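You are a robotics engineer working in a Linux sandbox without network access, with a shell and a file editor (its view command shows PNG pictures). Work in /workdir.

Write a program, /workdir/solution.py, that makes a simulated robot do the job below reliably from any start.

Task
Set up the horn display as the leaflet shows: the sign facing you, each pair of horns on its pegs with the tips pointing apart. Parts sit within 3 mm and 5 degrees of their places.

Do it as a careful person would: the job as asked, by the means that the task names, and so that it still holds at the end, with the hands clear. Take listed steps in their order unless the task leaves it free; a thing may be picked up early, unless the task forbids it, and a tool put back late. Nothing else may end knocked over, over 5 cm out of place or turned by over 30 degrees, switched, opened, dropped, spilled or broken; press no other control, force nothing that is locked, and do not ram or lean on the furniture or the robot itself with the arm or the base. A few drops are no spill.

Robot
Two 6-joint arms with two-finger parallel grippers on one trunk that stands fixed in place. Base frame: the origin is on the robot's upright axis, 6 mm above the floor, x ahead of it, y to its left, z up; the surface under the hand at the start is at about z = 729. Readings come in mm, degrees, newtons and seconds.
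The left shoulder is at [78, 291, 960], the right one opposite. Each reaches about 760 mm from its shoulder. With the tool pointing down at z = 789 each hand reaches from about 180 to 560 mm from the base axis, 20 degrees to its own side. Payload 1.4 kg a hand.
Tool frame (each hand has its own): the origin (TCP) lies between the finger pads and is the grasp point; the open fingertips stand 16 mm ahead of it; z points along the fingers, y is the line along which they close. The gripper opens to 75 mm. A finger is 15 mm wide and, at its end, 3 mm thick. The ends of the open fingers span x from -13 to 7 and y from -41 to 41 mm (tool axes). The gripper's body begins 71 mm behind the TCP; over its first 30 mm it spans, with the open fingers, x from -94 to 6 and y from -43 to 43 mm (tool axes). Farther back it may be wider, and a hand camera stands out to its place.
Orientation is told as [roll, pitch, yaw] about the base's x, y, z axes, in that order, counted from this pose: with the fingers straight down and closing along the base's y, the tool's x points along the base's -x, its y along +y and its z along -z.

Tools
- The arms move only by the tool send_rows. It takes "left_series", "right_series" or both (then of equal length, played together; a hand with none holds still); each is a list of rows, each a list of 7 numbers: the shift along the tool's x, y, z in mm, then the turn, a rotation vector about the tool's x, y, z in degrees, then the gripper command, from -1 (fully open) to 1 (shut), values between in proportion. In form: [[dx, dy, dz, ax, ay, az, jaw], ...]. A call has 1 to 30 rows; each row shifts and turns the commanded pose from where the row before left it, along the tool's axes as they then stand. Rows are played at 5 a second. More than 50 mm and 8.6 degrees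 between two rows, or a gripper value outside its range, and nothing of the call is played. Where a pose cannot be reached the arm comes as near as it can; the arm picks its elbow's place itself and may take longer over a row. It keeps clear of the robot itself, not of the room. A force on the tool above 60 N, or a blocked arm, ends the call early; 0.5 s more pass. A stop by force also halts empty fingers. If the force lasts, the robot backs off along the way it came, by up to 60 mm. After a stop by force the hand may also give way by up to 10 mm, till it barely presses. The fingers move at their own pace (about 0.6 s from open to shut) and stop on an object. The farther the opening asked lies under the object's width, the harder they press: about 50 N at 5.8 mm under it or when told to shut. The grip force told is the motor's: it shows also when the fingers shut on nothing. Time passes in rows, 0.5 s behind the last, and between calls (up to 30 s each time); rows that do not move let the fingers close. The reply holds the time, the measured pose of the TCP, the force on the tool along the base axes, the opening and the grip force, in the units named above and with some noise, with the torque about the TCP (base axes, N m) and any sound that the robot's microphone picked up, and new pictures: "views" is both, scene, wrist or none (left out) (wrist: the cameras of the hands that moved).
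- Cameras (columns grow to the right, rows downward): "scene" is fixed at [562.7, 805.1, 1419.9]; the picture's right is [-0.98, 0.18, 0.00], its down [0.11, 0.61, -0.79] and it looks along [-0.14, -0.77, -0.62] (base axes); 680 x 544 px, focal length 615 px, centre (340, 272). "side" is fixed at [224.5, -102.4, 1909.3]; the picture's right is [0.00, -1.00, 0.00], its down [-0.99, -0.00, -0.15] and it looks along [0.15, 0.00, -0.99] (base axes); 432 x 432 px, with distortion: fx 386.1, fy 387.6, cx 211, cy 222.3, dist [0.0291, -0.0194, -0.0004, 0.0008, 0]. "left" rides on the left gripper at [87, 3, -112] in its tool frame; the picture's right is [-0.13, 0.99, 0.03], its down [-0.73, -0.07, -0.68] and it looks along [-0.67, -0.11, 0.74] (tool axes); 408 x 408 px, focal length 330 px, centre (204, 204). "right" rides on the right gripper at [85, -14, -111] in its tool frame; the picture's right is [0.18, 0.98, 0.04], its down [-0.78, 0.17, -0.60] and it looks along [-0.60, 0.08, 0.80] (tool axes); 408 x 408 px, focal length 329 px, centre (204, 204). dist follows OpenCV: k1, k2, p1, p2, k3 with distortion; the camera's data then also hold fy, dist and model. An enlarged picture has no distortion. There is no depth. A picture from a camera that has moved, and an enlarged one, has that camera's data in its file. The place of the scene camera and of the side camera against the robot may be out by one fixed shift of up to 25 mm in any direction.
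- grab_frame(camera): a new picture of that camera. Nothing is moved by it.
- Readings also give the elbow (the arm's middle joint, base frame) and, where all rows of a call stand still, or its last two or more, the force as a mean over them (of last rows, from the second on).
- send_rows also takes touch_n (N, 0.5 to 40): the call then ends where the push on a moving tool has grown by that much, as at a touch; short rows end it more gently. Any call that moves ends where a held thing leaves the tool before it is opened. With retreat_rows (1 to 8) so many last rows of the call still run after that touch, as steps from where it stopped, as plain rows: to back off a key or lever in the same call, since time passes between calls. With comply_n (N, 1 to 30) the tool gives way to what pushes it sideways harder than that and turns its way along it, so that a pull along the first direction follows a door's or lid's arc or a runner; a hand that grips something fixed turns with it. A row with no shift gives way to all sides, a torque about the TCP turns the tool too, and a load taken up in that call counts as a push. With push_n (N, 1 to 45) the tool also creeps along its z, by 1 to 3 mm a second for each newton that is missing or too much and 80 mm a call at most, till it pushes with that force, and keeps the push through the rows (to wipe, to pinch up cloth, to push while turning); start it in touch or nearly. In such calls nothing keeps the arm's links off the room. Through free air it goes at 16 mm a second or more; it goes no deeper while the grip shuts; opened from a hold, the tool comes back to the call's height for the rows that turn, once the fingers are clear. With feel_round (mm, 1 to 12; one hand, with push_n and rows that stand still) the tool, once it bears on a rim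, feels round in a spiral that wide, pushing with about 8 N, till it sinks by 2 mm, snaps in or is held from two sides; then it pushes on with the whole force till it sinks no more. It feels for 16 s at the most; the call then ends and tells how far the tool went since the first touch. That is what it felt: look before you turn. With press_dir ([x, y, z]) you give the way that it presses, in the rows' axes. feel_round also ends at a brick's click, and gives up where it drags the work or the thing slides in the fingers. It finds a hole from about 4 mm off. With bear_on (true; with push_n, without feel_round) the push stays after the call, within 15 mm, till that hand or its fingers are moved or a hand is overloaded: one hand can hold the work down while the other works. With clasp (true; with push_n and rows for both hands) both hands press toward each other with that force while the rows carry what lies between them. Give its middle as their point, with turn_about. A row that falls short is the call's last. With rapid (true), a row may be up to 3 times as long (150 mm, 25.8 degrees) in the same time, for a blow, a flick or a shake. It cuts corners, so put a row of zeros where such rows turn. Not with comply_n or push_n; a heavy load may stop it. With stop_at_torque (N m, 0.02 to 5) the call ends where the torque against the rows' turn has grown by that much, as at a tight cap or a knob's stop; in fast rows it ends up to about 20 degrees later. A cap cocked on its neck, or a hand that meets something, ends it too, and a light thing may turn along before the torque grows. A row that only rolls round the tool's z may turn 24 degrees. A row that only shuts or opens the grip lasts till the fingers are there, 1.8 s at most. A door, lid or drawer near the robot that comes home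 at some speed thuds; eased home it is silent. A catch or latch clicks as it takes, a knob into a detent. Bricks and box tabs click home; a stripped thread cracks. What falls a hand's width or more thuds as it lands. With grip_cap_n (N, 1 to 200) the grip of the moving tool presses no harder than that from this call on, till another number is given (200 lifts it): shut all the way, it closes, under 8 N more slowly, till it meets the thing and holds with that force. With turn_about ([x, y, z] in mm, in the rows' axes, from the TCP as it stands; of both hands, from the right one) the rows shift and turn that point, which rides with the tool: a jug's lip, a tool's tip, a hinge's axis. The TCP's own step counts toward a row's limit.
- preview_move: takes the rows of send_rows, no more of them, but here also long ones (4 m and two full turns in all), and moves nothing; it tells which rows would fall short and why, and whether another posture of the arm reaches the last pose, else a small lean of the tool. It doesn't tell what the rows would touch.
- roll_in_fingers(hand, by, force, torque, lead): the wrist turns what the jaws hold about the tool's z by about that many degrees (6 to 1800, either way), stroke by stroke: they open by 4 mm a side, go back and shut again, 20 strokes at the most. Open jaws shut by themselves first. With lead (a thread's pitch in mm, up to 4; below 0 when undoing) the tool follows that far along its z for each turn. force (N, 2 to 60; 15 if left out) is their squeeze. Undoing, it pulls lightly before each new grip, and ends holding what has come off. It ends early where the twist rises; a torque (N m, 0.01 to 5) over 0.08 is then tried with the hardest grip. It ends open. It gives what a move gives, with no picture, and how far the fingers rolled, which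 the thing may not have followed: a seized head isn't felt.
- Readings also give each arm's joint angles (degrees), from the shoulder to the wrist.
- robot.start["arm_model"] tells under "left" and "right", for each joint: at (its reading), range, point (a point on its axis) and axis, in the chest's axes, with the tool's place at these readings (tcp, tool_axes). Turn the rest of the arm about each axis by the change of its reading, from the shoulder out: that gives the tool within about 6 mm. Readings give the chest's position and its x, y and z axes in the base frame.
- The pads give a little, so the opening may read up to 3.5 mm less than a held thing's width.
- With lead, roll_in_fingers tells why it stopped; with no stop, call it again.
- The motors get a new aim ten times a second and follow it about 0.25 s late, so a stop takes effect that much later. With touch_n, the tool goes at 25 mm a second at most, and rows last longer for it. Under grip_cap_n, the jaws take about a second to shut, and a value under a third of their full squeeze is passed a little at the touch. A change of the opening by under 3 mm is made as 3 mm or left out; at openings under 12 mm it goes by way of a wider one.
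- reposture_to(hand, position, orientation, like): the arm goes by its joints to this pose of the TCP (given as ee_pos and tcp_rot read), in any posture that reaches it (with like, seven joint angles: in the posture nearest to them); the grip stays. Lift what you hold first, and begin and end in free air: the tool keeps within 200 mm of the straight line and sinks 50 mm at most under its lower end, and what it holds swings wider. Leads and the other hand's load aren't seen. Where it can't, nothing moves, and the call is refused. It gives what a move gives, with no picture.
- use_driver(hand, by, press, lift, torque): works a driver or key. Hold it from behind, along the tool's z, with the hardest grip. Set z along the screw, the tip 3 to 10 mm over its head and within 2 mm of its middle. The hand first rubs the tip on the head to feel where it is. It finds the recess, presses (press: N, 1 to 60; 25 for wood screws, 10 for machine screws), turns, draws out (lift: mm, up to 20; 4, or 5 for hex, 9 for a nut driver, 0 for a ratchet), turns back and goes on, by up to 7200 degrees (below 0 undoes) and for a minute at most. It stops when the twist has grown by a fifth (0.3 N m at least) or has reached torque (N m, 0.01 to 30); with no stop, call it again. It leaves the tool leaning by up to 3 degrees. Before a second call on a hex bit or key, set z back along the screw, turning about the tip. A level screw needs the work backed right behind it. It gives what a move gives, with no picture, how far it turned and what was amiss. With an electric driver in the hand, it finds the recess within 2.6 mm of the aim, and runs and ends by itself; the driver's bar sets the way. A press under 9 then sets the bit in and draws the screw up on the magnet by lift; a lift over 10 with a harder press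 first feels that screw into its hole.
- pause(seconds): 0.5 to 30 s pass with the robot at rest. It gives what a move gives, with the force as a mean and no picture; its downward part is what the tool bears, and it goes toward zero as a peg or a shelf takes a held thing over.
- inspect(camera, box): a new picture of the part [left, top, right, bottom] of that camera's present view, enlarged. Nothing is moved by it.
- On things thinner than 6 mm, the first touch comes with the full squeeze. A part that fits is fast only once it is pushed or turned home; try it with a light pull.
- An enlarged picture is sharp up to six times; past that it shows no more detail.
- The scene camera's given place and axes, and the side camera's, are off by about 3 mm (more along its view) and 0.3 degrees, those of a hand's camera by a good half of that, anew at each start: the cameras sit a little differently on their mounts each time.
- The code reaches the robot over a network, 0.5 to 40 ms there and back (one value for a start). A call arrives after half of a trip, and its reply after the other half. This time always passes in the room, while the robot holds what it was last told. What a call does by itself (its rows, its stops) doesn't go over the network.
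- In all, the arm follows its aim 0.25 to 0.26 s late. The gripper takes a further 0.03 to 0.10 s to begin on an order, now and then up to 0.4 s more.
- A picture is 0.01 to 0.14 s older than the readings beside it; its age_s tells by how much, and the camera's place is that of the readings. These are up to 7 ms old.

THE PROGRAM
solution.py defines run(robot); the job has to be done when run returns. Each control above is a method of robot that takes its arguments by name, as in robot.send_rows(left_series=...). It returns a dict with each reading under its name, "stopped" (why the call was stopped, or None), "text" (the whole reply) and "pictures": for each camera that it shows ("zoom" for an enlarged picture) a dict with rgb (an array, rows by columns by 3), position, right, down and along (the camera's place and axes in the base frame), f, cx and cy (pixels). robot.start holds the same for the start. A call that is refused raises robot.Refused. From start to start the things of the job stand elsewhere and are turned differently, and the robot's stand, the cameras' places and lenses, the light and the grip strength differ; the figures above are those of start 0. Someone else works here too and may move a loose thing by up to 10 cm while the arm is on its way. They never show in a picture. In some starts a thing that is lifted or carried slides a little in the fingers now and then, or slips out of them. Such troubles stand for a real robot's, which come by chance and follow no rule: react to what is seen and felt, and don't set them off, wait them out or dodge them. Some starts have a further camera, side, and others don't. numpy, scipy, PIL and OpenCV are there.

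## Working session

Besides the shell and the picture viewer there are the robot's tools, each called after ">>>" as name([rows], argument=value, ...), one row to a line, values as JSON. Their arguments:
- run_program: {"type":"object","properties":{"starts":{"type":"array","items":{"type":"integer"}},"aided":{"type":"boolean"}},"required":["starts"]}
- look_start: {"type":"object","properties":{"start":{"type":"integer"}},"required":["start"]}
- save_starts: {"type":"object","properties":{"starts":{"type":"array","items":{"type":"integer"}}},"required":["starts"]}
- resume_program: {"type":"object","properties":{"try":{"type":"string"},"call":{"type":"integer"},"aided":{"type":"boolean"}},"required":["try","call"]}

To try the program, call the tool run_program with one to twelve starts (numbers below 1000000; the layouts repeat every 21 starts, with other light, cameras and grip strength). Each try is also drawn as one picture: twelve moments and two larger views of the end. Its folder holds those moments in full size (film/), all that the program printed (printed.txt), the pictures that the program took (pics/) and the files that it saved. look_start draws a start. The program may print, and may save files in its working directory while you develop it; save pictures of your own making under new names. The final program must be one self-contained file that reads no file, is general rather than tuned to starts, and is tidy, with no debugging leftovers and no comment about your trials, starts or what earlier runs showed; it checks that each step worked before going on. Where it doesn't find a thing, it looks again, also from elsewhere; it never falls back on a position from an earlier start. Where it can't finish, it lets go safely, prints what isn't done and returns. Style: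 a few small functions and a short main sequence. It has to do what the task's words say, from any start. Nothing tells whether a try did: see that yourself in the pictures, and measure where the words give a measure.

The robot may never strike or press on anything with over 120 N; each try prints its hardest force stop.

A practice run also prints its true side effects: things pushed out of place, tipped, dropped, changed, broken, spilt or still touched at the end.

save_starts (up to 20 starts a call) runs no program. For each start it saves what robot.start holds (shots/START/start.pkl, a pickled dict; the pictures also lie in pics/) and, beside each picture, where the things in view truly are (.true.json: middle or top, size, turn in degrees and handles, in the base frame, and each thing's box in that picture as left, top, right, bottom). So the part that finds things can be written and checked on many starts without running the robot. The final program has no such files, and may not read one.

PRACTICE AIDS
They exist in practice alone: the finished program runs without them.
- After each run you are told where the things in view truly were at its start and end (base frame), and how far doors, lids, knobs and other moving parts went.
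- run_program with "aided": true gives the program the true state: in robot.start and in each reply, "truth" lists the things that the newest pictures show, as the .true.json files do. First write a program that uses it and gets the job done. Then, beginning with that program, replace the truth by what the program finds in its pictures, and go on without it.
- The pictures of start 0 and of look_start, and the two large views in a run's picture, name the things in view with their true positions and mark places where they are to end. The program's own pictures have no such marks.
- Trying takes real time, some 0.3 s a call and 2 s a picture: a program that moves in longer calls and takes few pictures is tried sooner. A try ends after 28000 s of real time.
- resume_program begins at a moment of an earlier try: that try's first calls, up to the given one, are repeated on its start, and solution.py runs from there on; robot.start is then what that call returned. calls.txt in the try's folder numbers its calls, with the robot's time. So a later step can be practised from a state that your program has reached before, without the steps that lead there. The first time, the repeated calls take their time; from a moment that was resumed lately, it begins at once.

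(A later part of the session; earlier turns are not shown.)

>>> run_program(starts=[1], aided=true)

```text
start 1: the program ran to its end; ended at 0 s after 10 calls; force stops 0; side effects: none; picture: runs/003_start1/film.png
truly, at the start (base frame, mm): stepped side middle [600.0, 113.0, 818.0], turned 88.0 degrees; peg shelf middle [378.0, 122.0, 759.0], turned 99.0 degrees; stepped side middle [560.0, -238.0, 818.0], turned 86.0 degrees; peg shelf middle [380.0, -199.0, 759.0], turned -94.0 degrees; stall sign middle [444.0, -45.0, 777.0], turned 86.0 degrees; black stall horn middle [674.0, 352.0, 763.0], turned -151.0 degrees; black stall horn middle [580.0, 283.0, 773.0], turned -138.0 degrees; red stall horn middle [583.0, -442.0, 773.0], turned -134.0 degrees; red stall horn middle [639.0, 270.0, 773.0], turned 68.0 degrees; gold stall horn middle [472.0, 253.0, 773.0], turned 83.0 degrees; gold stall horn middle [448.0, -476.0, 763.0], turned -5.0 degrees; green stall horn middle [471.0, -327.0, 773.0], turned 74.0 degrees; green stall horn middle [610.0, 366.0, 763.0], turned -103.0 degrees; white stall horn middle [556.0, -382.0, 773.0], turned -72.0 degrees; white stall horn middle [349.0, -403.0, 773.0], turned -119.0 degrees; blue stall horn middle [504.0, -453.0, 763.0], turned -53.0 degrees
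truly, at the end (base frame, mm): stepped side middle [600.0, 113.0, 818.0], turned 88.0 degrees; peg shelf middle [378.0, 122.0, 759.0], turned 99.0 degrees; stepped side middle [560.0, -238.0, 818.0], turned 86.0 degrees; peg shelf middle [380.0, -199.0, 759.0], turned -94.0 degrees; stall sign middle [444.0, -45.0, 777.0], turned 86.0 degrees; black stall horn middle [674.0, 352.0, 763.0], turned -151.0 degrees; black stall horn middle [580.0, 283.0, 773.0], turned -138.0 degrees; red stall horn middle [583.0, -442.0, 773.0], turned -134.0 degrees; red stall horn middle [639.0, 270.0, 773.0], turned 68.0 degrees; gold stall horn middle [472.0, 253.0, 773.0], turned 83.0 degrees; gold stall horn middle [448.0, -476.0, 763.0], turned -5.0 degrees; green stall horn middle [471.0, -327.0, 773.0], turned 74.0 degrees; green stall horn middle [610.0, 366.0, 763.0], turned -103.0 degrees; white stall horn middle [556.0, -382.0, 773.0], turned -72.0 degrees; white stall horn middle [349.0, -403.0, 773.0], turned -119.0 degrees; blue stall horn middle [504.0, -453.0, 763.0], turned -53.0 degrees
126,  0.6488, -0.5624]), 'along': array([ 0.3487, -0.4413, -0.8268]), 'f': 2890.5, 'cx': 521.3, 'cy': 734.4, 'age_s': 0.091} (544, 680, 3)
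4.53 times; it has an f, cx and cy of its own {'position': array([ 114.5,  453.1, 1707.1]), 'right': array([-0.7846, -0.62  ,  0.    ]), 'down': array([-0.5126,  0.6488, -0.5624]), 'along': array([ 0.3487, -0.4413, -0.8268]), 'f': 2890.5, 'cx': 884.0, 'cy': 598.4, 'age_s': 0.111} (544, 680, 3)
4.53 times; it has an f, cx and cy of its own {'position': array([ 114.5,  453.1, 1707.1]), 'right': array([-0.7846, -0.62  ,  0.    ]), 'down': array([-0.5126,  0.6488, -0.5624]), 'along': array([ 0.3487, -0.4413, -0.8268]), 'f': 2890.5, 'cx': 884.0, 'cy': 961.1, 'age_s': 0.087} (544, 680, 3)
4.53 times; it has an f, cx and cy of its own {'position': array([ 114.5,  453.1, 1707.1]), 'right': array([-0.7846, -0.62  ,  0.    ]), 'down': array([-0.5126,  0.6488, -0.5624]), 'along': array([ 0.3487, -0.4413, -0.8268]), 'f': 2890.5, 'cx': 566.7, 'cy': 1142.4, 'age_s': 0.097} (544, 680, 3)
2.83 times; it has an f, cx and cy of its own {'position': array([ 114.5,  453.1, 1707.1]), 'right': array([-0.7846, -0.62  ,  0.    ]), 'down': array([-0.5126,  0.6488, -0.5624]), 'along': array([ 0.3487, -0.4413, -0.8268]), 'f': 1806.6, 'cx': 396.7, 'cy': 263.5, 'age_s': 0.117} (544, 680, 3)
5.44 times; it has an f, cx and cy of its own {'position': array([ 114.5,  453.1, 1707.1]), 'right': array([-0.7846, -0.62  ,  0.    ]), 'down': array([-0.5126,  0.6488, -0.5624]), 'along': array([ 0.3487, -0.4413, -0.8268]), 'f': 3468.6, 'cx': 775.2, 'cy': 65.3, 'age_s': 0.094} (544, 680, 3)
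5.44 times; it has an f, cx and cy of its own {'position': array([ 114.5,  453.1, 1707.1]), 'right': array([-0.7846, -0.62  ,  0.    ]), 'down': array([-0.5126,  0.6488, -0.5624]), 'along': array([ 0.3487, -0.4413, -0.8268]), 'f': 3468.6, 'cx': 13.6, 'cy': 718.1, 'age_s': 0.114} (544, 680, 3)
3.02 times; it has an f, cx and cy of its own {'position': array([ 114.5,  453.1, 1707.1]), 'right': array([-0.7846, -0.62  ,  0.    ]), 'down': array([-0.5126,  0.6488, -0.5624]), 'along': array([ 0.3487, -0.4413, -0.8268]), 'f': 1927.0, 'cx': 324.9, 'cy': -84.6, 'age_s': 0.091} (544, 680, 3)
3.89 times; it has an f, cx and cy of its own {'position': array([ 114.5,  453.1, 1707.1]), 'right': array([-0.7846, -0.62  ,  0.    ]), 'down': array([-0.5126,  0.6488, -0.5624]), 'along': array([ 0.3487, -0.4413, -0.8268]), 'f': 2477.6, 'cx': 1000.6, 'cy': -264.2, 'age_s': 0.111} (544, 680, 3)
```

```bash
cd /workdir; ls -R runs/003_start1 | head -60; head -c 1500 runs/003_start1/printed.txt; cat runs/003_start1/calls.txt
cat > mont.py <<'E'
import sys,cv2,numpy as np
def mont(ims,cols,out,w=None):
    ims=[cv2.imread(i) if isinstance(i,str) else i for i in ims]
    if w: ims=[cv2.resize(i,(w,int(i.shape[0]*w/i.shape[1])),interpolation=cv2.INTER_AREA if w<i.shape[1] else cv2.INTER_CUBIC) for i in ims]
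    H=max(i.shape[0] for i in ims);W=max(i.shape[1] for i in ims)
    rows=(len(ims)+cols-1)//cols
    o=np.zeros((rows*H,cols*W,3),np.uint8)
    for k,i in enumerate(ims): o[k//cols*H:k//cols*H+i.shape[0],k%cols*W:k%cols*W+i.shape[1]]=i
    cv2.imwrite(out,o)
if __name__=='__main__':
    mont(sys.argv[4:],int(sys.argv[2]),sys.argv[1],int(sys.argv[3]) or None)
E
python3 mont.py tmp/m.jpg 3 0 $(ls runs/003_start1/pics/*zoom*.png | head -9)
```

```text
runs/003_start1:
calls.txt
film
film.png
insp.pkl
pics
printed.txt
solution.py

runs/003_start1/film:
00_0s.png
01_0s.png
02_0s.png
03_0s.png
04_0s.png
05_0s.png
06_0s.png
07_0s.png
08_0s.png
09_0s.png
10_0s.png
11_0s.png

runs/003_start1/pics:
000_left.json
000_left.png
000_right.json
000_right.png
000_scene.json
000_scene.png
000_side.json
000_side.png
001_zoom.json
001_zoom.png
002_zoom.json
002_zoom.png
003_zoom.json
003_zoom.png
004_zoom.json
004_zoom.png
005_zoom.json
005_zoom.png
006_zoom.json
006_zoom.png
007_zoom.json
007_zoom.png
008_zoom.json
008_zoom.png
009_zoom.json
009_zoom.png
010_zoom.json
010_zoom.png
['Refused', '__class__', '__copy__', '__deepcopy__', '__delattr__', '__dict__', '__dir__', '__doc__', '__eq__', '__firstlineno__', '__format__', '__ge__', '__getattr__', '__getattribute__', '__getstate__', '__gt__', '__hash__', '__init__', '__init_subclass__', '__le__', '__lt__', '__module__', '__ne__', '__new__', '__reduce__', '__reduce_ex__', '__repr__', '__setattr__', '__sizeof__', '__static_attributes__', '__str__', '__subclasshook__', '__weakref__', '_answer', '_n', 'start']
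[{'name': 'stepped side', 'centre': [600.0, 113.0, 818.0], 'size': [8.0, 128.0, 153.0], 'yaw': 88.0, 'tilt': 0, 'foot_top_z': [742.0, 895.0]}, {'name': 'peg shelf', 'centre': [378.0, 122.0, 759.0], 'size': [278.0, 48.0, 19.0], 'yaw': 99.0, 'tilt': 0, 'foot_top_z': [749.0, 769.0]}, {'name': 'stepped side', 'centre': [560.0, -238.0, 818.0], 'size': [8.0, 128.0, 153.0], 'yaw': 86.0, 'tilt': 0, 'foot_top_z': [742.0, 895.0]}, {'name': 'peg shelf', 'centre': [380.0, -199.0, 759.0], 'size': [278.0, 48.0, 19.0], 'yaw': -94.0, 'tilt': 0, 'foot_top_z': [749.0, 769.0]}, {'name': 'stall sign', 'centre': [444.0, -45.0, 777.0], 'size': [278.0, 6.0, 69.0], 'yaw': 86.0, 'tilt': 0, 'foot_top_z': [742.0, 811.0]}, {'name': 'black stall horn', 'centre': [674.0, 352.0, 763.0], 'size': [30.0, 37.0, 63.0], 'yaw': -151.0, 'tilt': 0, 'foot_top_z': [732.0, 795.0]}, {'name': 'black stall horn', 'centre': [580.0, 283.0, 773.0], 'size': [30.0, 37.0, 63.0], 'yaw': -138.0, 'tilt': 0, 'foot_top_z': [742.0, 805.0]}, {'name': 'red st1 0.0 s inspect
2 0.0 s inspect
3 0.1 s inspect
4 0.1 s inspect
5 0.1 s inspect
6 0.1 s inspect
7 0.1 s inspect
8 0.1 s inspect
9 0.1 s inspect
10 0.2 s inspect
```

View /workdir/tmp/m.jpg

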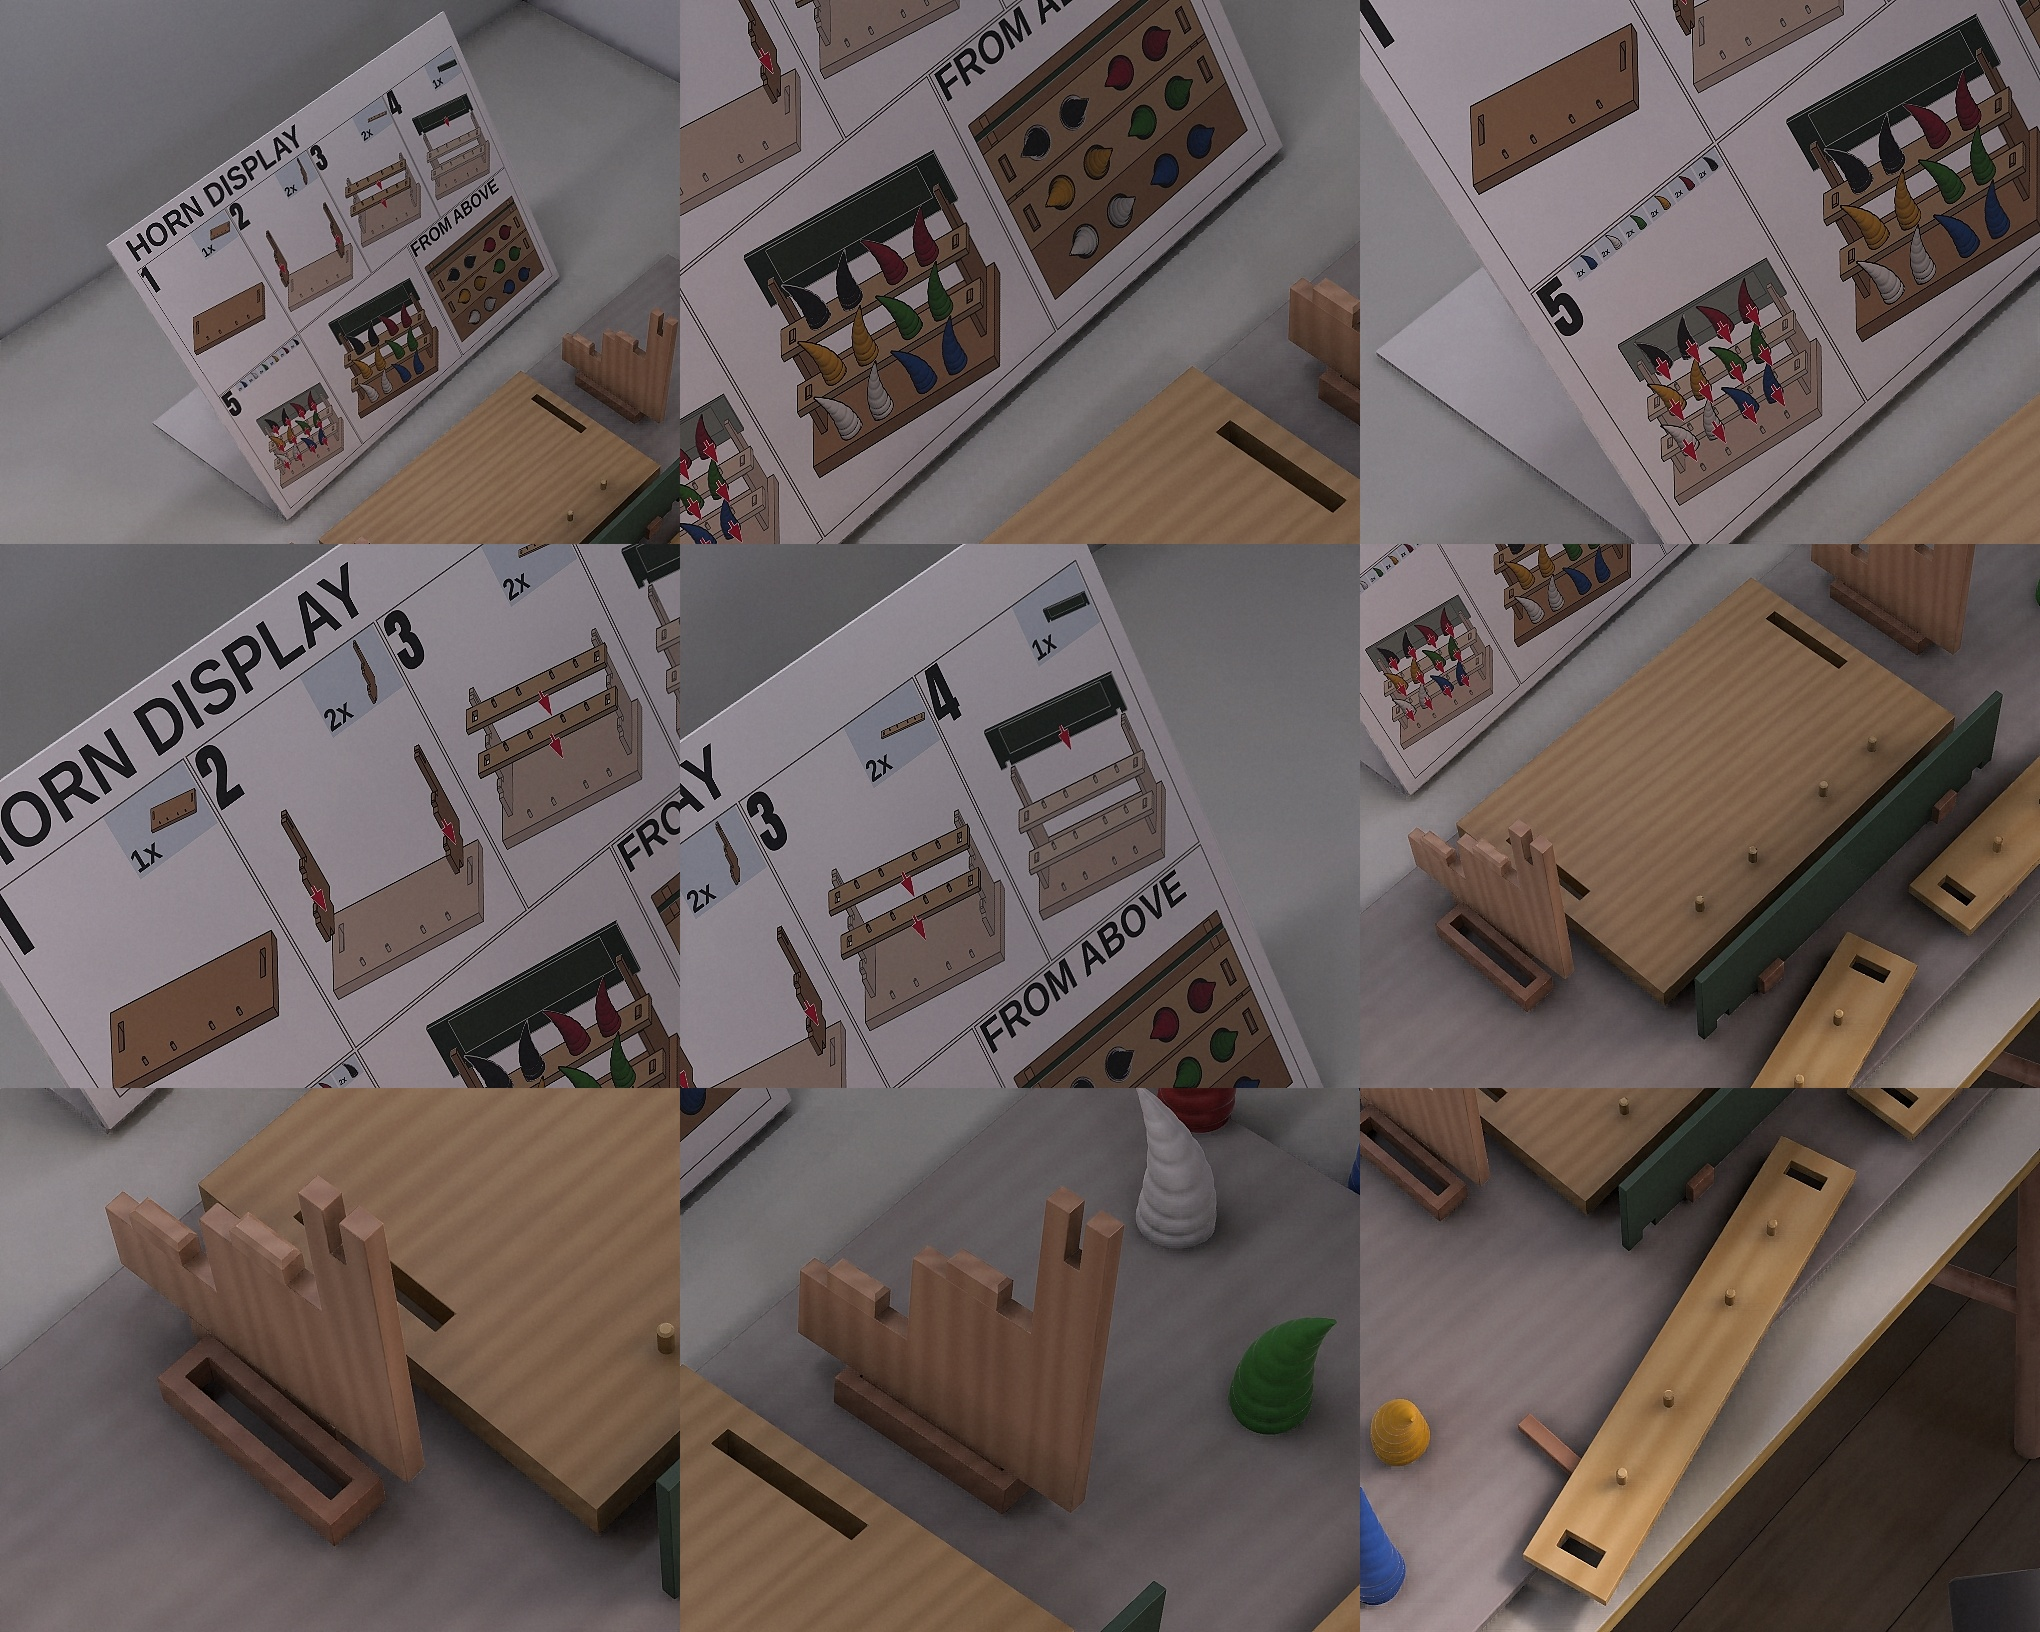

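>>> look_start(start=1)

```text
time_s: 0.0
left_ee_pos: [248.3, 481.5, 963.8]
left_tcp_rot: [0.6, -0.1, 0.3]
left_ft_force: [0.3, 1.4, -0.8]
left_torque: [-0.01, -0.02, 0.01]
left_grip_width: 75.0
left_grasp_force: 0.0
left_joint angles: [-37.8, 4.7, 0.0, 103.4, 71.5, 90.4, -37.6]
left_elbow: [93.1, 325.9, 1223.0]
right_ee_pos: [272.1, -443.1, 960.5]
right_tcp_rot: [-0.5, 0.0, -0.1]
right_ft_force: [-1.1, 0.7, 0.4]
right_torque: [-0.01, -0.03, 0.02]
right_grip_width: 75.0
right_grasp_force: 0.1
right_joint angles: [-28.9, 4.6, 0.0, 104.2, 70.9, 90.5, -28.9]
right_elbow: [95.9, -320.1, 1223.1]
chest position: [-0.1, 0.0, 960.0]
chest axes: [[1.0, 0.0, 0.0], [0.0, 1.0, 0.0], [0.0, 0.0, 1.0]]
pictures: runs/004_start1/pics/000_scene.png, runs/004_start1/pics/000_right.png, runs/004_start1/pics/000_left.png, runs/004_start1/pics/000_side.png
```

```bash
cd /workdir; cat > truth.py <<'E'
import json,glob,pickle,numpy as np
def truth(i):
    T={}
    for f in glob.glob(f'/workdir/shots/{i}/pics/*.true.json'):
        for t in json.load(open(f))['things']:
            T[(t['name'],tuple(t.get('centre',t.get('top',[]))))]=t
    return sorted(T.values(),key=lambda t:(t['name'],-t['centre'][1]))
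def start(i): return pickle.load(open(f'/workdir/shots/{i}/start.pkl','rb'))
E
python3 -c "
from truth import *
for i in range(24):
    T=truth(i)
    print(i,len(T),' | '.join('%s %d,%d,%d y%d'%(t['name'][-4:],*t['centre'],t['yaw'])+(' T%d'%t['tilt'] if t['tilt'] else '') for t in T if 'horn' not in t['name']), [t['size'][0] for t in T if 'sign' in t['name']])
    print('      lying:',' '.join('%d,%d,%d y%d t%d;'%(*t['centre'],t['yaw'],t['tilt']) for t in T if 'horn' in t['name'] and t['tilt']), 'maxx',max(t['centre'][0] for t in T), 'nL',sum(t['centre'][1]>-50 for t in T if 'horn' in t['name']))
"
```

```text
0 16 helf 382,53,759 y-97 | helf 338,-283,759 y83 | sign 418,-123,778 y83 | side 581,58,823 y83 | side 529,-338,823 y83 [299.0]
      lying: 508,369,741 y-162 t111; 663,-549,745 y-96 t83; maxx 678.0 nL 6
1 16 helf 378,122,759 y99 | helf 380,-199,759 y-94 | sign 444,-45,777 y86 | side 600,113,818 y88 | side 560,-238,818 y86 [278.0]
      lying:  maxx 674.0 nL 5
2 16 helf 320,-6,763 y84 | helf 288,-323,763 y-96 | sign 358,-170,781 y84 | side 506,3,823 y84 | side 457,-386,823 y87 [281.0]
      lying:  maxx 557.0 nL 6
3 16 helf 295,69,767 y82 | helf 250,-257,767 y82 | sign 346,-84,785 y82 | side 490,98,829 y90 | side 428,-291,829 y79 [291.0]
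      lying: 272,-565,750 y-61 t103; maxx 564.0 nL 5
4 16 helf 328,121,765 y81 | helf 278,-190,765 y81 | sign 356,-43,783 y81 | side 513,120,825 y81 | side 454,-247,825 y81 [278.0]
      lying:  maxx 542.0 nL 6
5 16 helf 318,-4,762 y80 | helf 260,-323,762 y80 | sign 344,-173,780 y80 | side 508,-9,823 y80 | side 420,-408,823 y88 [286.0]
      lying: 593,267,745 y-178 t111; maxx 593.0 nL 5
6 16 helf 389,65,771 y78 | helf 342,-243,771 y80 | sign 434,-101,789 y80 | side 601,68,833 y80 | side 534,-316,833 y80 [293.0]
      lying: 470,384,753 y141 t111; maxx 705.0 nL 6
7 16 helf 288,263,768 y104 | helf 355,-65,768 y104 | sign 387,113,787 y101 | side 481,327,830 y101 | side 554,-50,830 y-79 [288.0]
      lying:  maxx 674.0 nL 6
8 16 helf 287,-26,765 y78 | helf 216,-345,765 y78 | sign 306,-197,784 y78 | side 478,-38,827 y78 | side 395,-414,827 y78 [289.0]
      lying: 346,282,748 y134 t110; 440,280,748 y-124 t99; maxx 584.0 nL 5
9 16 helf 324,200,762 y86 | helf 298,-138,762 y86 | sign 369,27,781 y86 | side 522,214,826 y86 | side 491,-183,826 y86 [299.0]
      lying: 583,-498,744 y-83 t97; maxx 583.0 nL 6
10 16 helf 364,213,773 y99 | helf 438,-140,773 y101 | sign 463,37,792 y101 | side 561,257,837 y101 | side 635,-133,837 y101 [298.0]
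      lying:  maxx 736.0 nL 6
11 16 helf 361,50,768 y81 | helf 287,-283,768 y83 | sign 387,-123,786 y80 | side 554,44,830 y80 | side 485,-339,830 y80 [292.0]
      lying: 759,177,750 y-177 t97; maxx 759.0 nL 6
12 16 helf 356,124,762 y77 | helf 281,-195,762 y77 | sign 373,-49,780 y77 | side 547,109,824 y77 | side 459,-267,824 y77 [289.0]
      lying: 607,-398,745 y-176 t97; 287,-552,745 y68 t97; maxx 663.0 nL 5
13 16 helf 296,73,767 y87 | helf 294,-240,767 y88 | sign 343,-88,784 y87 | side 480,92,826 y87 | side 463,-279,826 y87 [279.0]
      lying: 398,381,750 y96 t99; 291,375,750 y145 t111; 552,-573,750 y113 t97; maxx 569.0 nL 6
14 16 helf 345,155,759 y93 | helf 357,-168,759 y98 | sign 422,-5,778 y92 | side 550,170,823 y90 | side 568,-199,823 y92 [298.0]
      lying: 702,395,741 y115 t111; 747,-391,741 y119 t107; maxx 747.0 nL 5
15 16 helf 304,208,771 y94 | helf 326,-115,771 y94 | sign 370,50,789 y94 | side 488,249,832 y94 | side 514,-131,832 y94 [286.0]
      lying: 302,-428,754 y-83 t99; maxx 630.0 nL 5
16 16 helf 262,139,754 y95 | helf 290,-192,754 y95 | sign 333,-21,773 y95 | side 452,164,817 y101 | side 484,-204,817 y95 [293.0]
      lying: 614,351,737 y73 t110; maxx 614.0 nL 5
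17 16 helf 325,79,757 y80 | helf 270,-238,757 y80 | sign 351,-89,775 y80 | side 513,75,818 y80 | side 455,-278,818 y85 [284.0]
      lying:  maxx 646.0 nL 5
18 16 helf 329,187,766 y92 | helf 328,-138,766 y92 | sign 391,26,784 y92 | side 518,206,827 y93 | side 531,-160,827 y92 [287.0]
      lying:  maxx 608.0 nL 5
19 16 helf 355,129,765 y89 | helf 333,-189,765 y88 | sign 409,-35,783 y89 | side 544,156,827 y89 | side 540,-229,827 y89 [289.0]
      lying:  maxx 620.0 nL 6
20 16 helf 363,161,753 y81 | helf 352,-150,753 y89 | sign 418,17,771 y91 | side 541,181,812 y85 | side 550,-168,813 y-89 [279.0]
      lying:  maxx 663.0 nL 5
21 16 helf 382,53,759 y-97 | helf 338,-283,759 y83 | sign 418,-123,778 y83 | side 581,58,823 y83 | side 529,-338,823 y83 [299.0]
      lying: 530,370,740 y78 t99; 669,-595,741 y84 t103; maxx 678.0 nL 6
22 16 helf 378,122,759 y99 | helf 380,-199,759 y-94 | sign 444,-45,777 y86 | side 600,113,818 y88 | side 560,-238,818 y86 [278.0]
      lying:  maxx 674.0 nL 5
23 16 helf 320,-6,763 y84 | helf 288,-323,763 y-96 | sign 358,-170,781 y84 | side 506,3,823 y84 | side 457,-386,823 y87 [281.0]
      lying:  maxx 557.0 nL 6
```

```bash
cd /workdir; python3 mont.py tmp/m.jpg 3 680 runs/004_start1/pics/000_scene.png runs/004_start1/pics/000_side.png shots/{18,19,20,22}/pics/000_scene.png; python3 mont.py tmp/m2.jpg 5 0 shots/{2,3,5,7,9,10,11,12,13,14,15,16,18,20,21}/pics/000_side.png
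python3 -c "
from truth import *
for i in (0,21,1,22):
    T=truth(i); d=start(i)
    print(i,d['pictures']['scene']['position'],d['pictures']['scene']['f'],d['pictures'].get('side',{}).get('position'),d['left_ee_pos'])
    print('   ',' '.join('%s %d,%d,%d y%d;'%(t['name'][:4],*t['centre'],t['yaw']) for t in T if 'horn' in t['name']))
"
```

```text
0 [ 562.7  805.1 1419.9] 614.9 [ 224.5 -102.4 1909.3] [295.0, 155.8, 997.2]
    blac 613,270,774 y154; blac 479,203,774 y-156; blue 678,232,774 y124; gold 508,369,741 y-162; gold 571,123,774 y-146; gree 415,-316,774 y-17; gree 532,-513,774 y92; red  625,124,774 y-162; red  467,-536,774 y-13; whit 358,-515,774 y61; whit 663,-549,745 y-96;
21 [ 172.1  488.5 1753.8] 598.3 [ 530.5  -44.3 1967.2] [310.2, 125.7, 962.2]
    blac 613,270,774 y154; blac 479,203,774 y-156; blue 678,232,774 y124; gold 530,370,740 y78; gold 571,123,774 y-146; gree 415,-316,774 y-17; gree 532,-513,774 y92; red  625,124,774 y-162; red  467,-536,774 y-13; whit 358,-515,774 y61; whit 669,-595,741 y84;
1 [ 114.5  453.1 1707.1] 637.6 [ 255.  -123.  1864.9] [248.3, 481.5, 963.8]
    blac 674,352,763 y-151; blac 580,283,773 y-138; blue 504,-453,763 y-53; gold 472,253,773 y83; gold 448,-476,763 y-5; gree 610,366,763 y-103; gree 471,-327,773 y74; red  639,270,773 y68; red  583,-442,773 y-134; whit 556,-382,773 y-72; whit 349,-403,773 y-119;
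22 [ 131.   498.2 1685.5] 647.5 [ 225.4  -72.  1865.1] [246.5, 477.6, 990.3]
    blac 674,352,763 y-151; blac 580,283,773 y-138; blue 504,-453,763 y-53; gold 472,253,773 y83; gold 448,-476,763 y-5; gree 610,366,763 y-103; gree 471,-327,773 y74; red  639,270,773 y68; red  583,-442,773 y-134; whit 556,-382,773 y-72; whit 349,-403,773 y-119;
```

View /workdir/tmp/m.jpg

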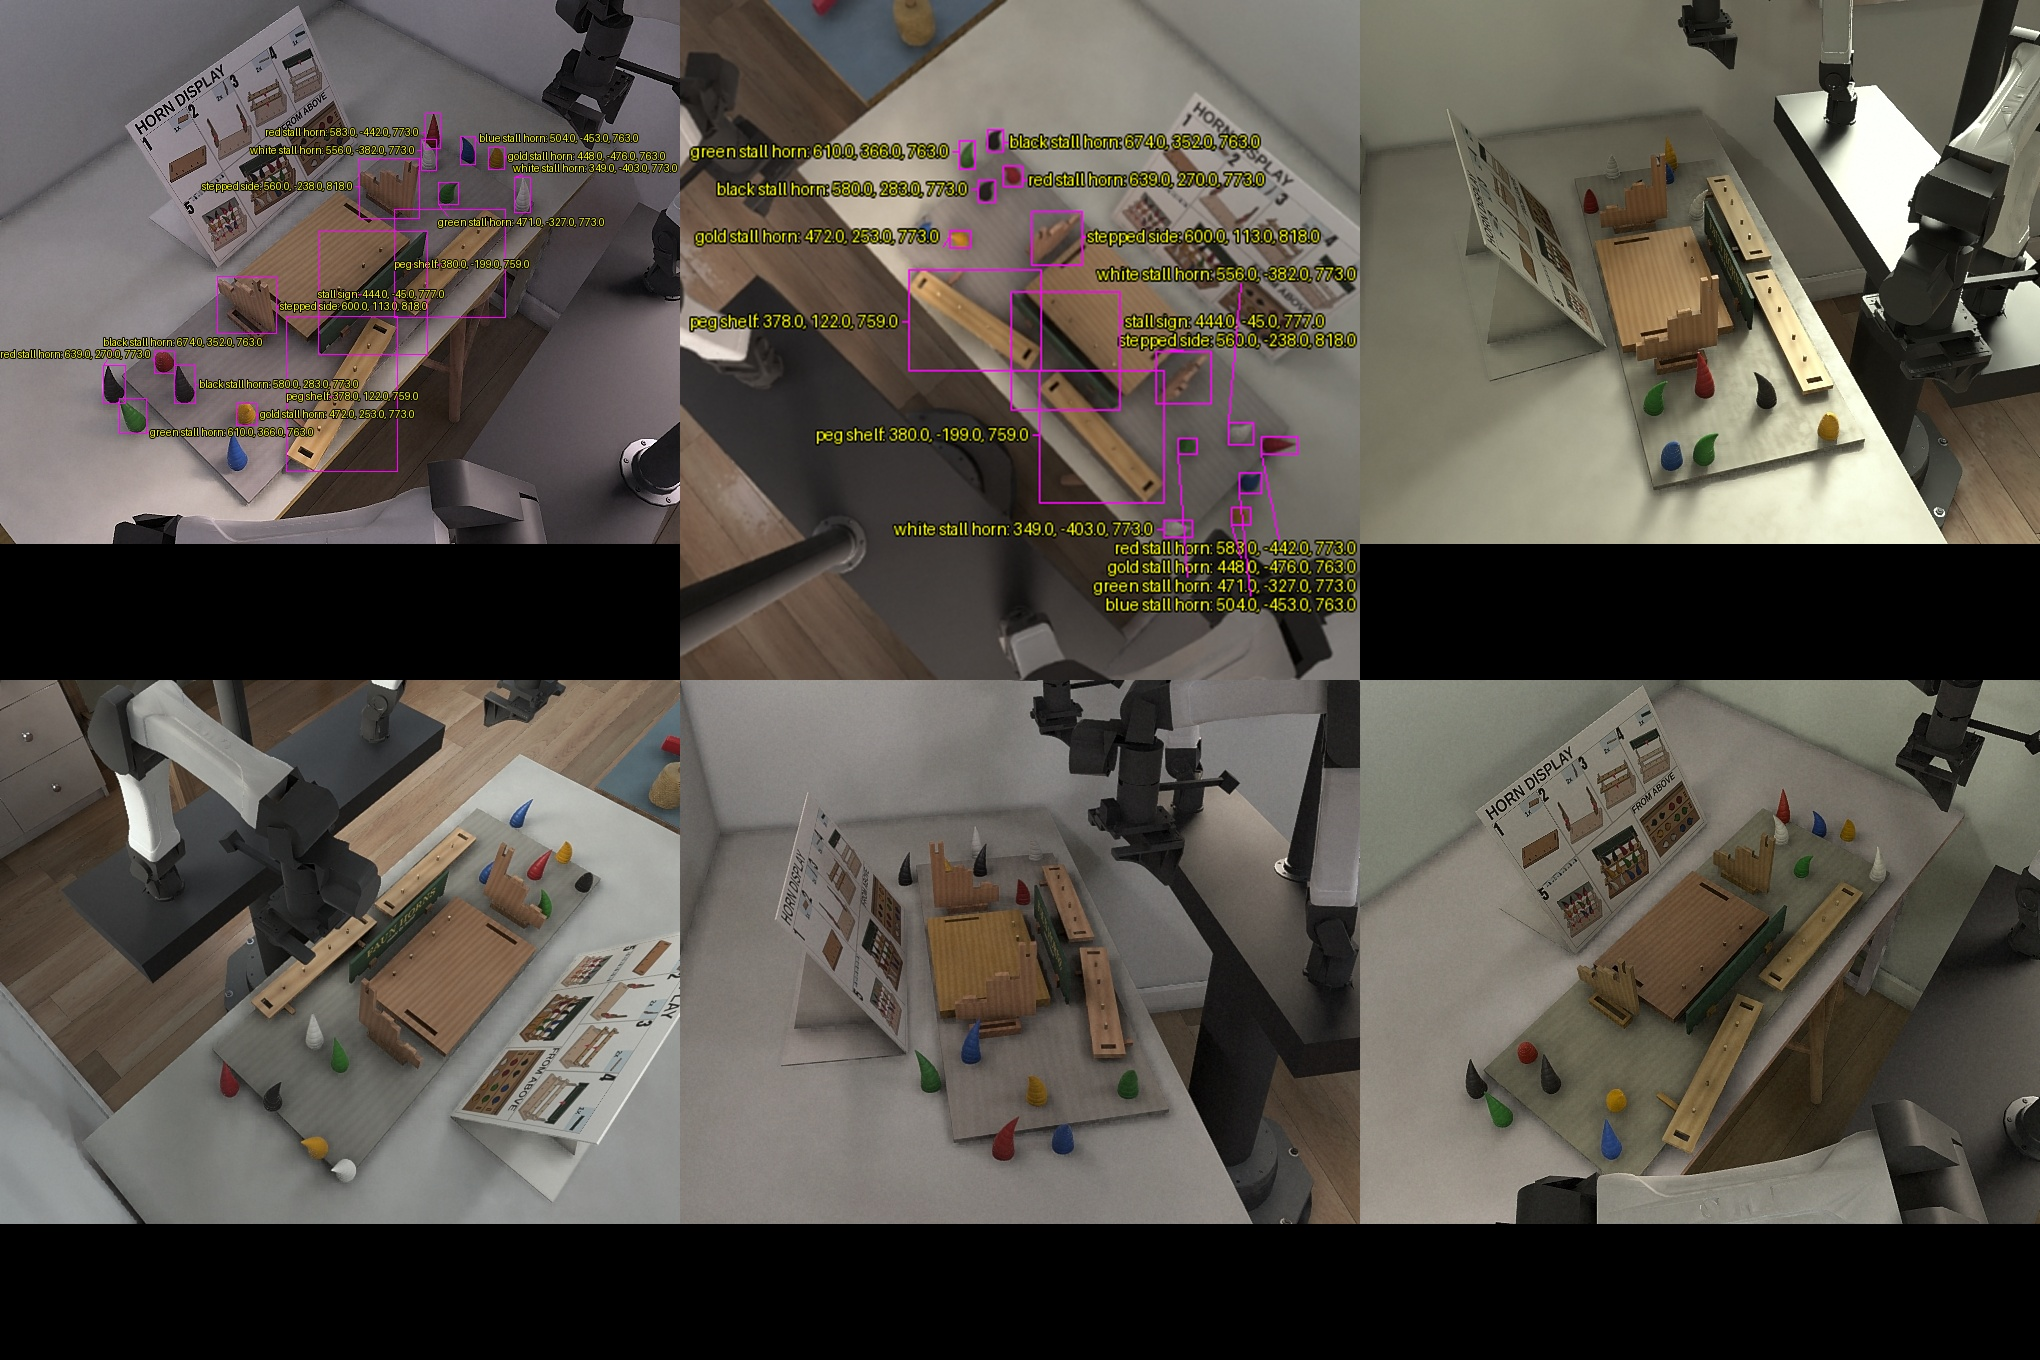

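View /workdir/tmp/m2.jpg

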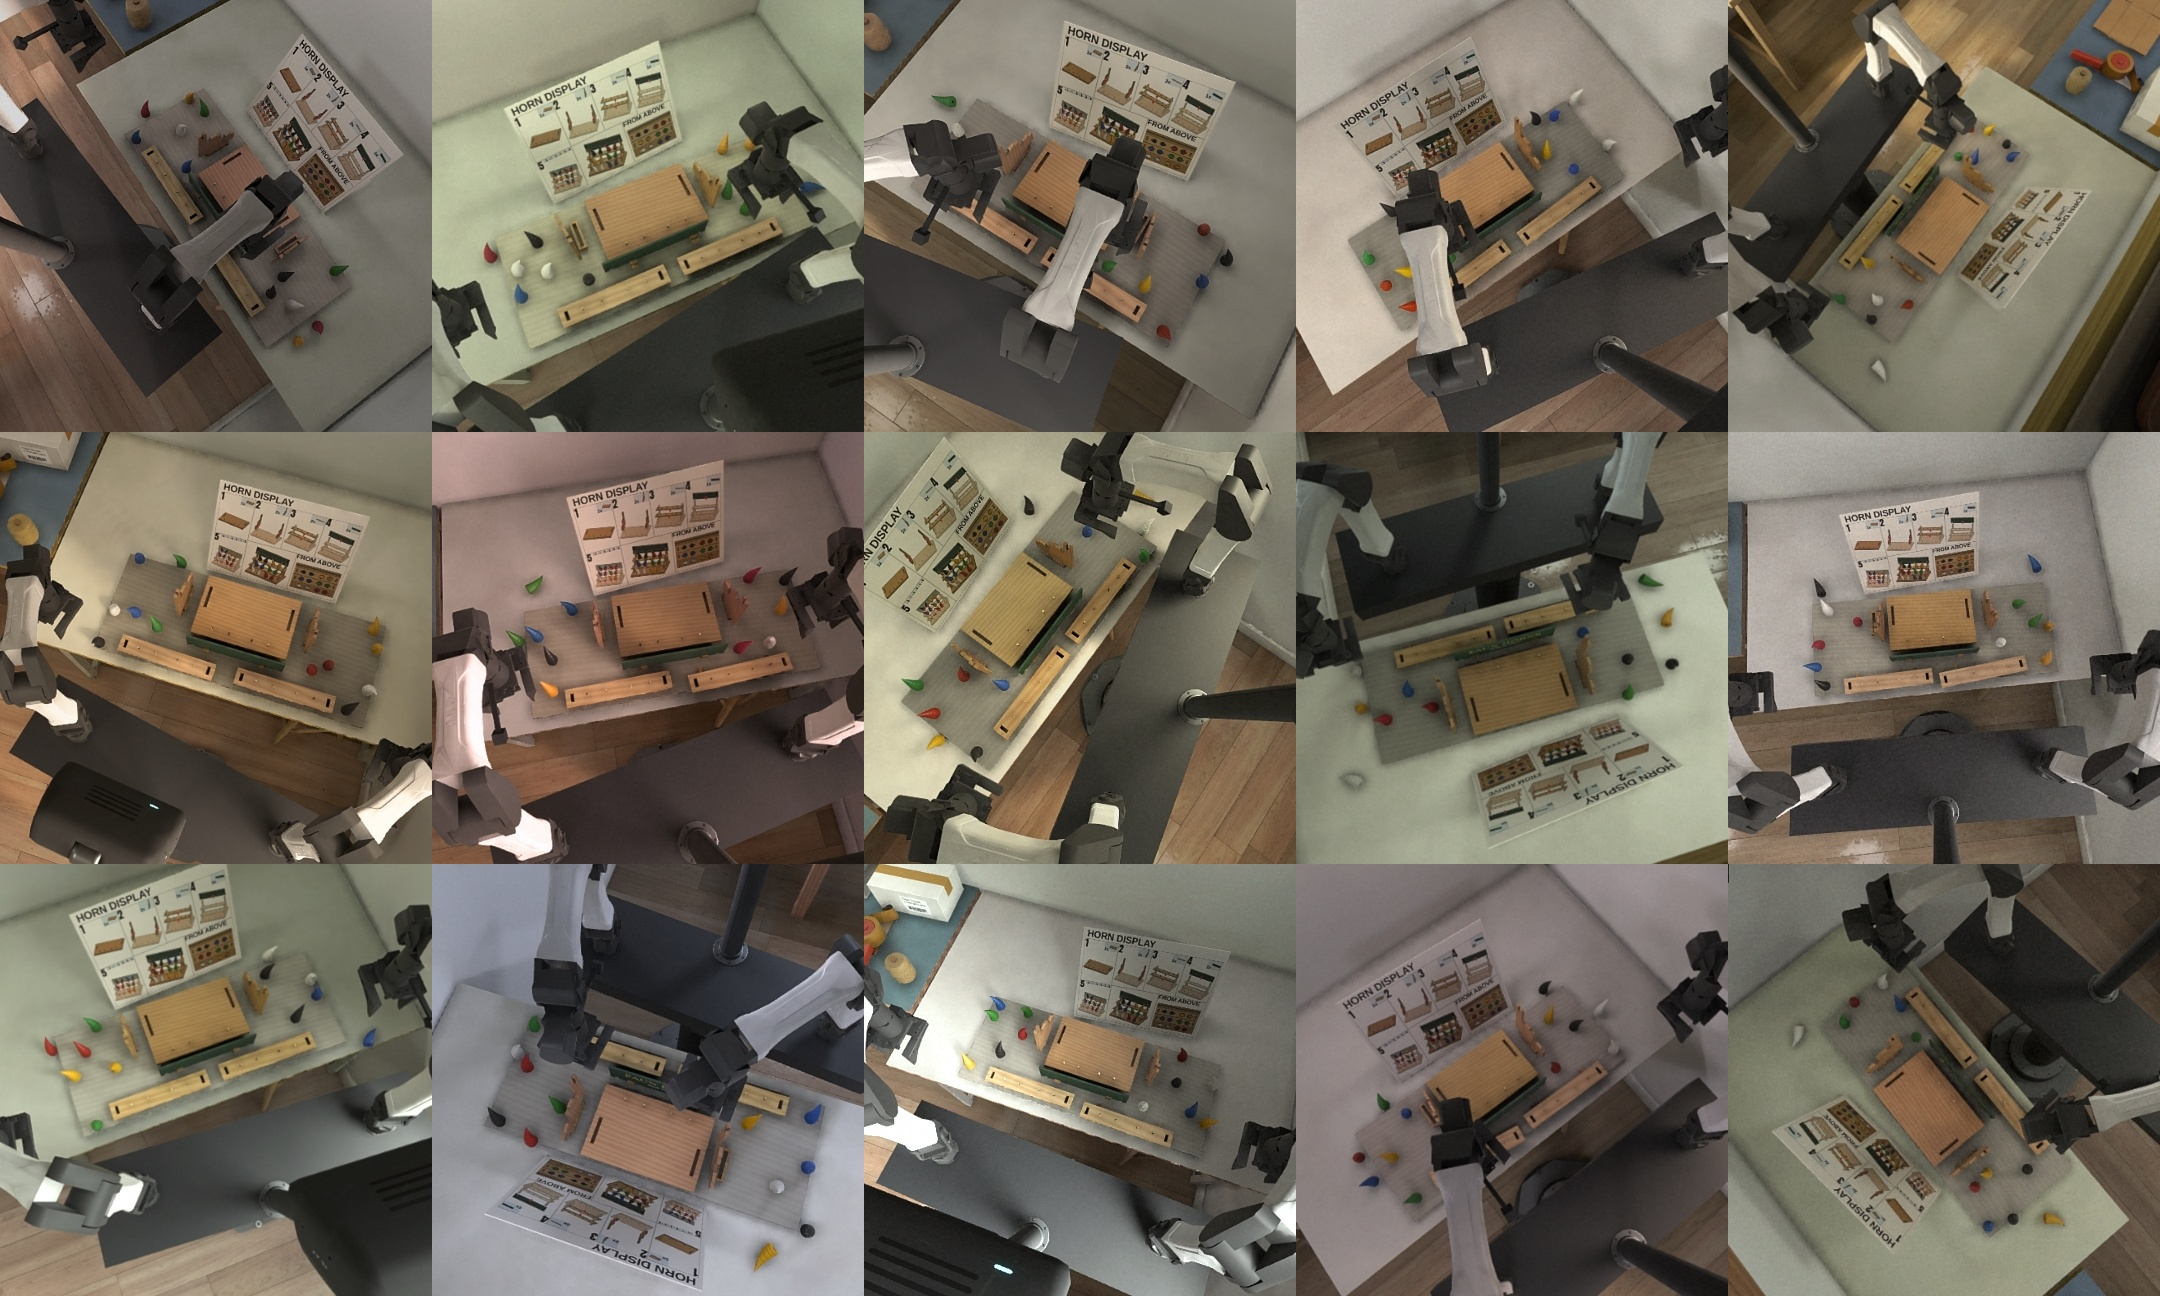

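```bash
cd /workdir
python3 -c "
from truth import *
from scipy.spatial.transform import Rotation as Ro
np.set_printoptions(precision=2,suppress=True,linewidth=200)
for i in (0,1,5,16):
  for h in ('left','right'):
    d=start(i); m=d['arm_model'][h]
    P=np.array(m['point']);A=np.array(m['axis']);q0=np.array(m['at']);q=np.array([0,0,0,90,90,90,0.])
    R=np.eye(3);t=np.zeros(3);out=[]
    for j in (0,1,3,4,5,6):
        out.append(np.r_[R@P[j]+t,R@A[j]])
        Rj=Ro.from_rotvec(A[j]/np.linalg.norm(A[j])*np.radians(q[j]-q0[j])).as_matrix()
        t=t+R@(P[j]-Rj@P[j]);R=R@Rj
    print(i,h,d['chest position'],np.array(out)[:,:3].ravel() if i else np.array(out),R@m['tcp']+t,(R@np.array(m['tool_axes']).T).ravel())
"

```

```text
0 left [-0.2, 0.1, 959.9] [[ 60.   300.   -40.9    0.     0.    -1.  ]
 [ 80.04 299.95   0.     0.     1.     0.  ]
 [ 79.97 299.93 263.96   0.     1.    -0.  ]
 [324.98 299.99 324.05   0.     1.    -0.  ]
 [364.48 300.03 250.06   1.    -0.     0.  ]
 [324.96 299.92 214.75  -0.     0.     1.  ]] [280.96 299.97  83.75] [-1.  0.  0.  0.  1. -0. -0. -0. -1.]
0 right [-0.2, 0.1, 959.9] [[  60.   -300.    -40.9     0.      0.      1.  ]
 [  80.   -299.93    0.      0.      1.      0.  ]
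 [  79.99 -299.99  264.04    0.      1.     -0.  ]
 [ 324.99 -300.03  323.97    0.      1.     -0.  ]
 [ 364.46 -300.01  249.98   -1.      0.     -0.  ]
 [ 324.98 -300.04  214.67   -0.     -0.     -1.  ]] [ 281.05 -300.04   83.68] [-1.  0. -0.  0.  1. -0. -0. -0. -1.]
1 left [-0.1, 0.0, 960.0] [ 60.   300.   -40.9   79.96 299.95  -0.    80.03 299.92 264.   325.01 299.93 324.03 364.47 299.99 250.02 325.04 300.03 214.73] [281.04 300.02  83.72] [-1. -0.  0. -0.  1. -0. -0. -0. -1.]
1 right [-0.1, 0.0, 960.0] [  60.   -300.    -40.9    80.01 -300.02    0.     80.01 -300.03  263.96  324.99 -299.95  323.94  364.49 -300.    249.98  324.97 -300.02  214.64] [ 281.01 -300.03   83.72] [-1. -0. -0. -0.  1. -0.  0. -0. -1.]
5 left [-0.0, 0.0, 960.0] [ 60.   300.   -40.9   80.01 299.92   0.    80.03 300.02 263.97 325.01 300.   323.98 364.47 300.   249.98 324.98 299.99 214.68] [281.01 299.92  83.67] [-1.  0. -0.  0.  1. -0.  0. -0. -1.]
5 right [-0.0, 0.0, 960.0] [  60.   -300.    -40.9    80.02 -299.92    0.     79.95 -299.98  263.96  324.97 -299.96  324.02  364.5  -300.03  250.    325.02 -299.96  214.72] [ 280.95 -300.01   83.74] [-1. -0. -0. -0.  1. -0.  0. -0. -1.]
16 left [-0.1, 0.1, 959.9] [ 60.   300.   -40.9   79.98 299.95   0.    80.03 299.96 264.06 325.05 299.98 324.05 364.53 300.   249.97 325.04 300.01 214.75] [281.   300.03  83.72] [-1. -0. -0. -0.  1.  0.  0.  0. -1.]
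16 right [-0.1, 0.1, 959.9] [  60.   -300.    -40.9    80.   -300.      0.     80.01 -299.97  264.    324.98 -299.96  324.07  364.46 -300.02  250.05  324.97 -300.02  214.77] [ 280.95 -299.99   83.74] [-1. -0.  0. -0.  1.  0. -0.  0. -1.]
```

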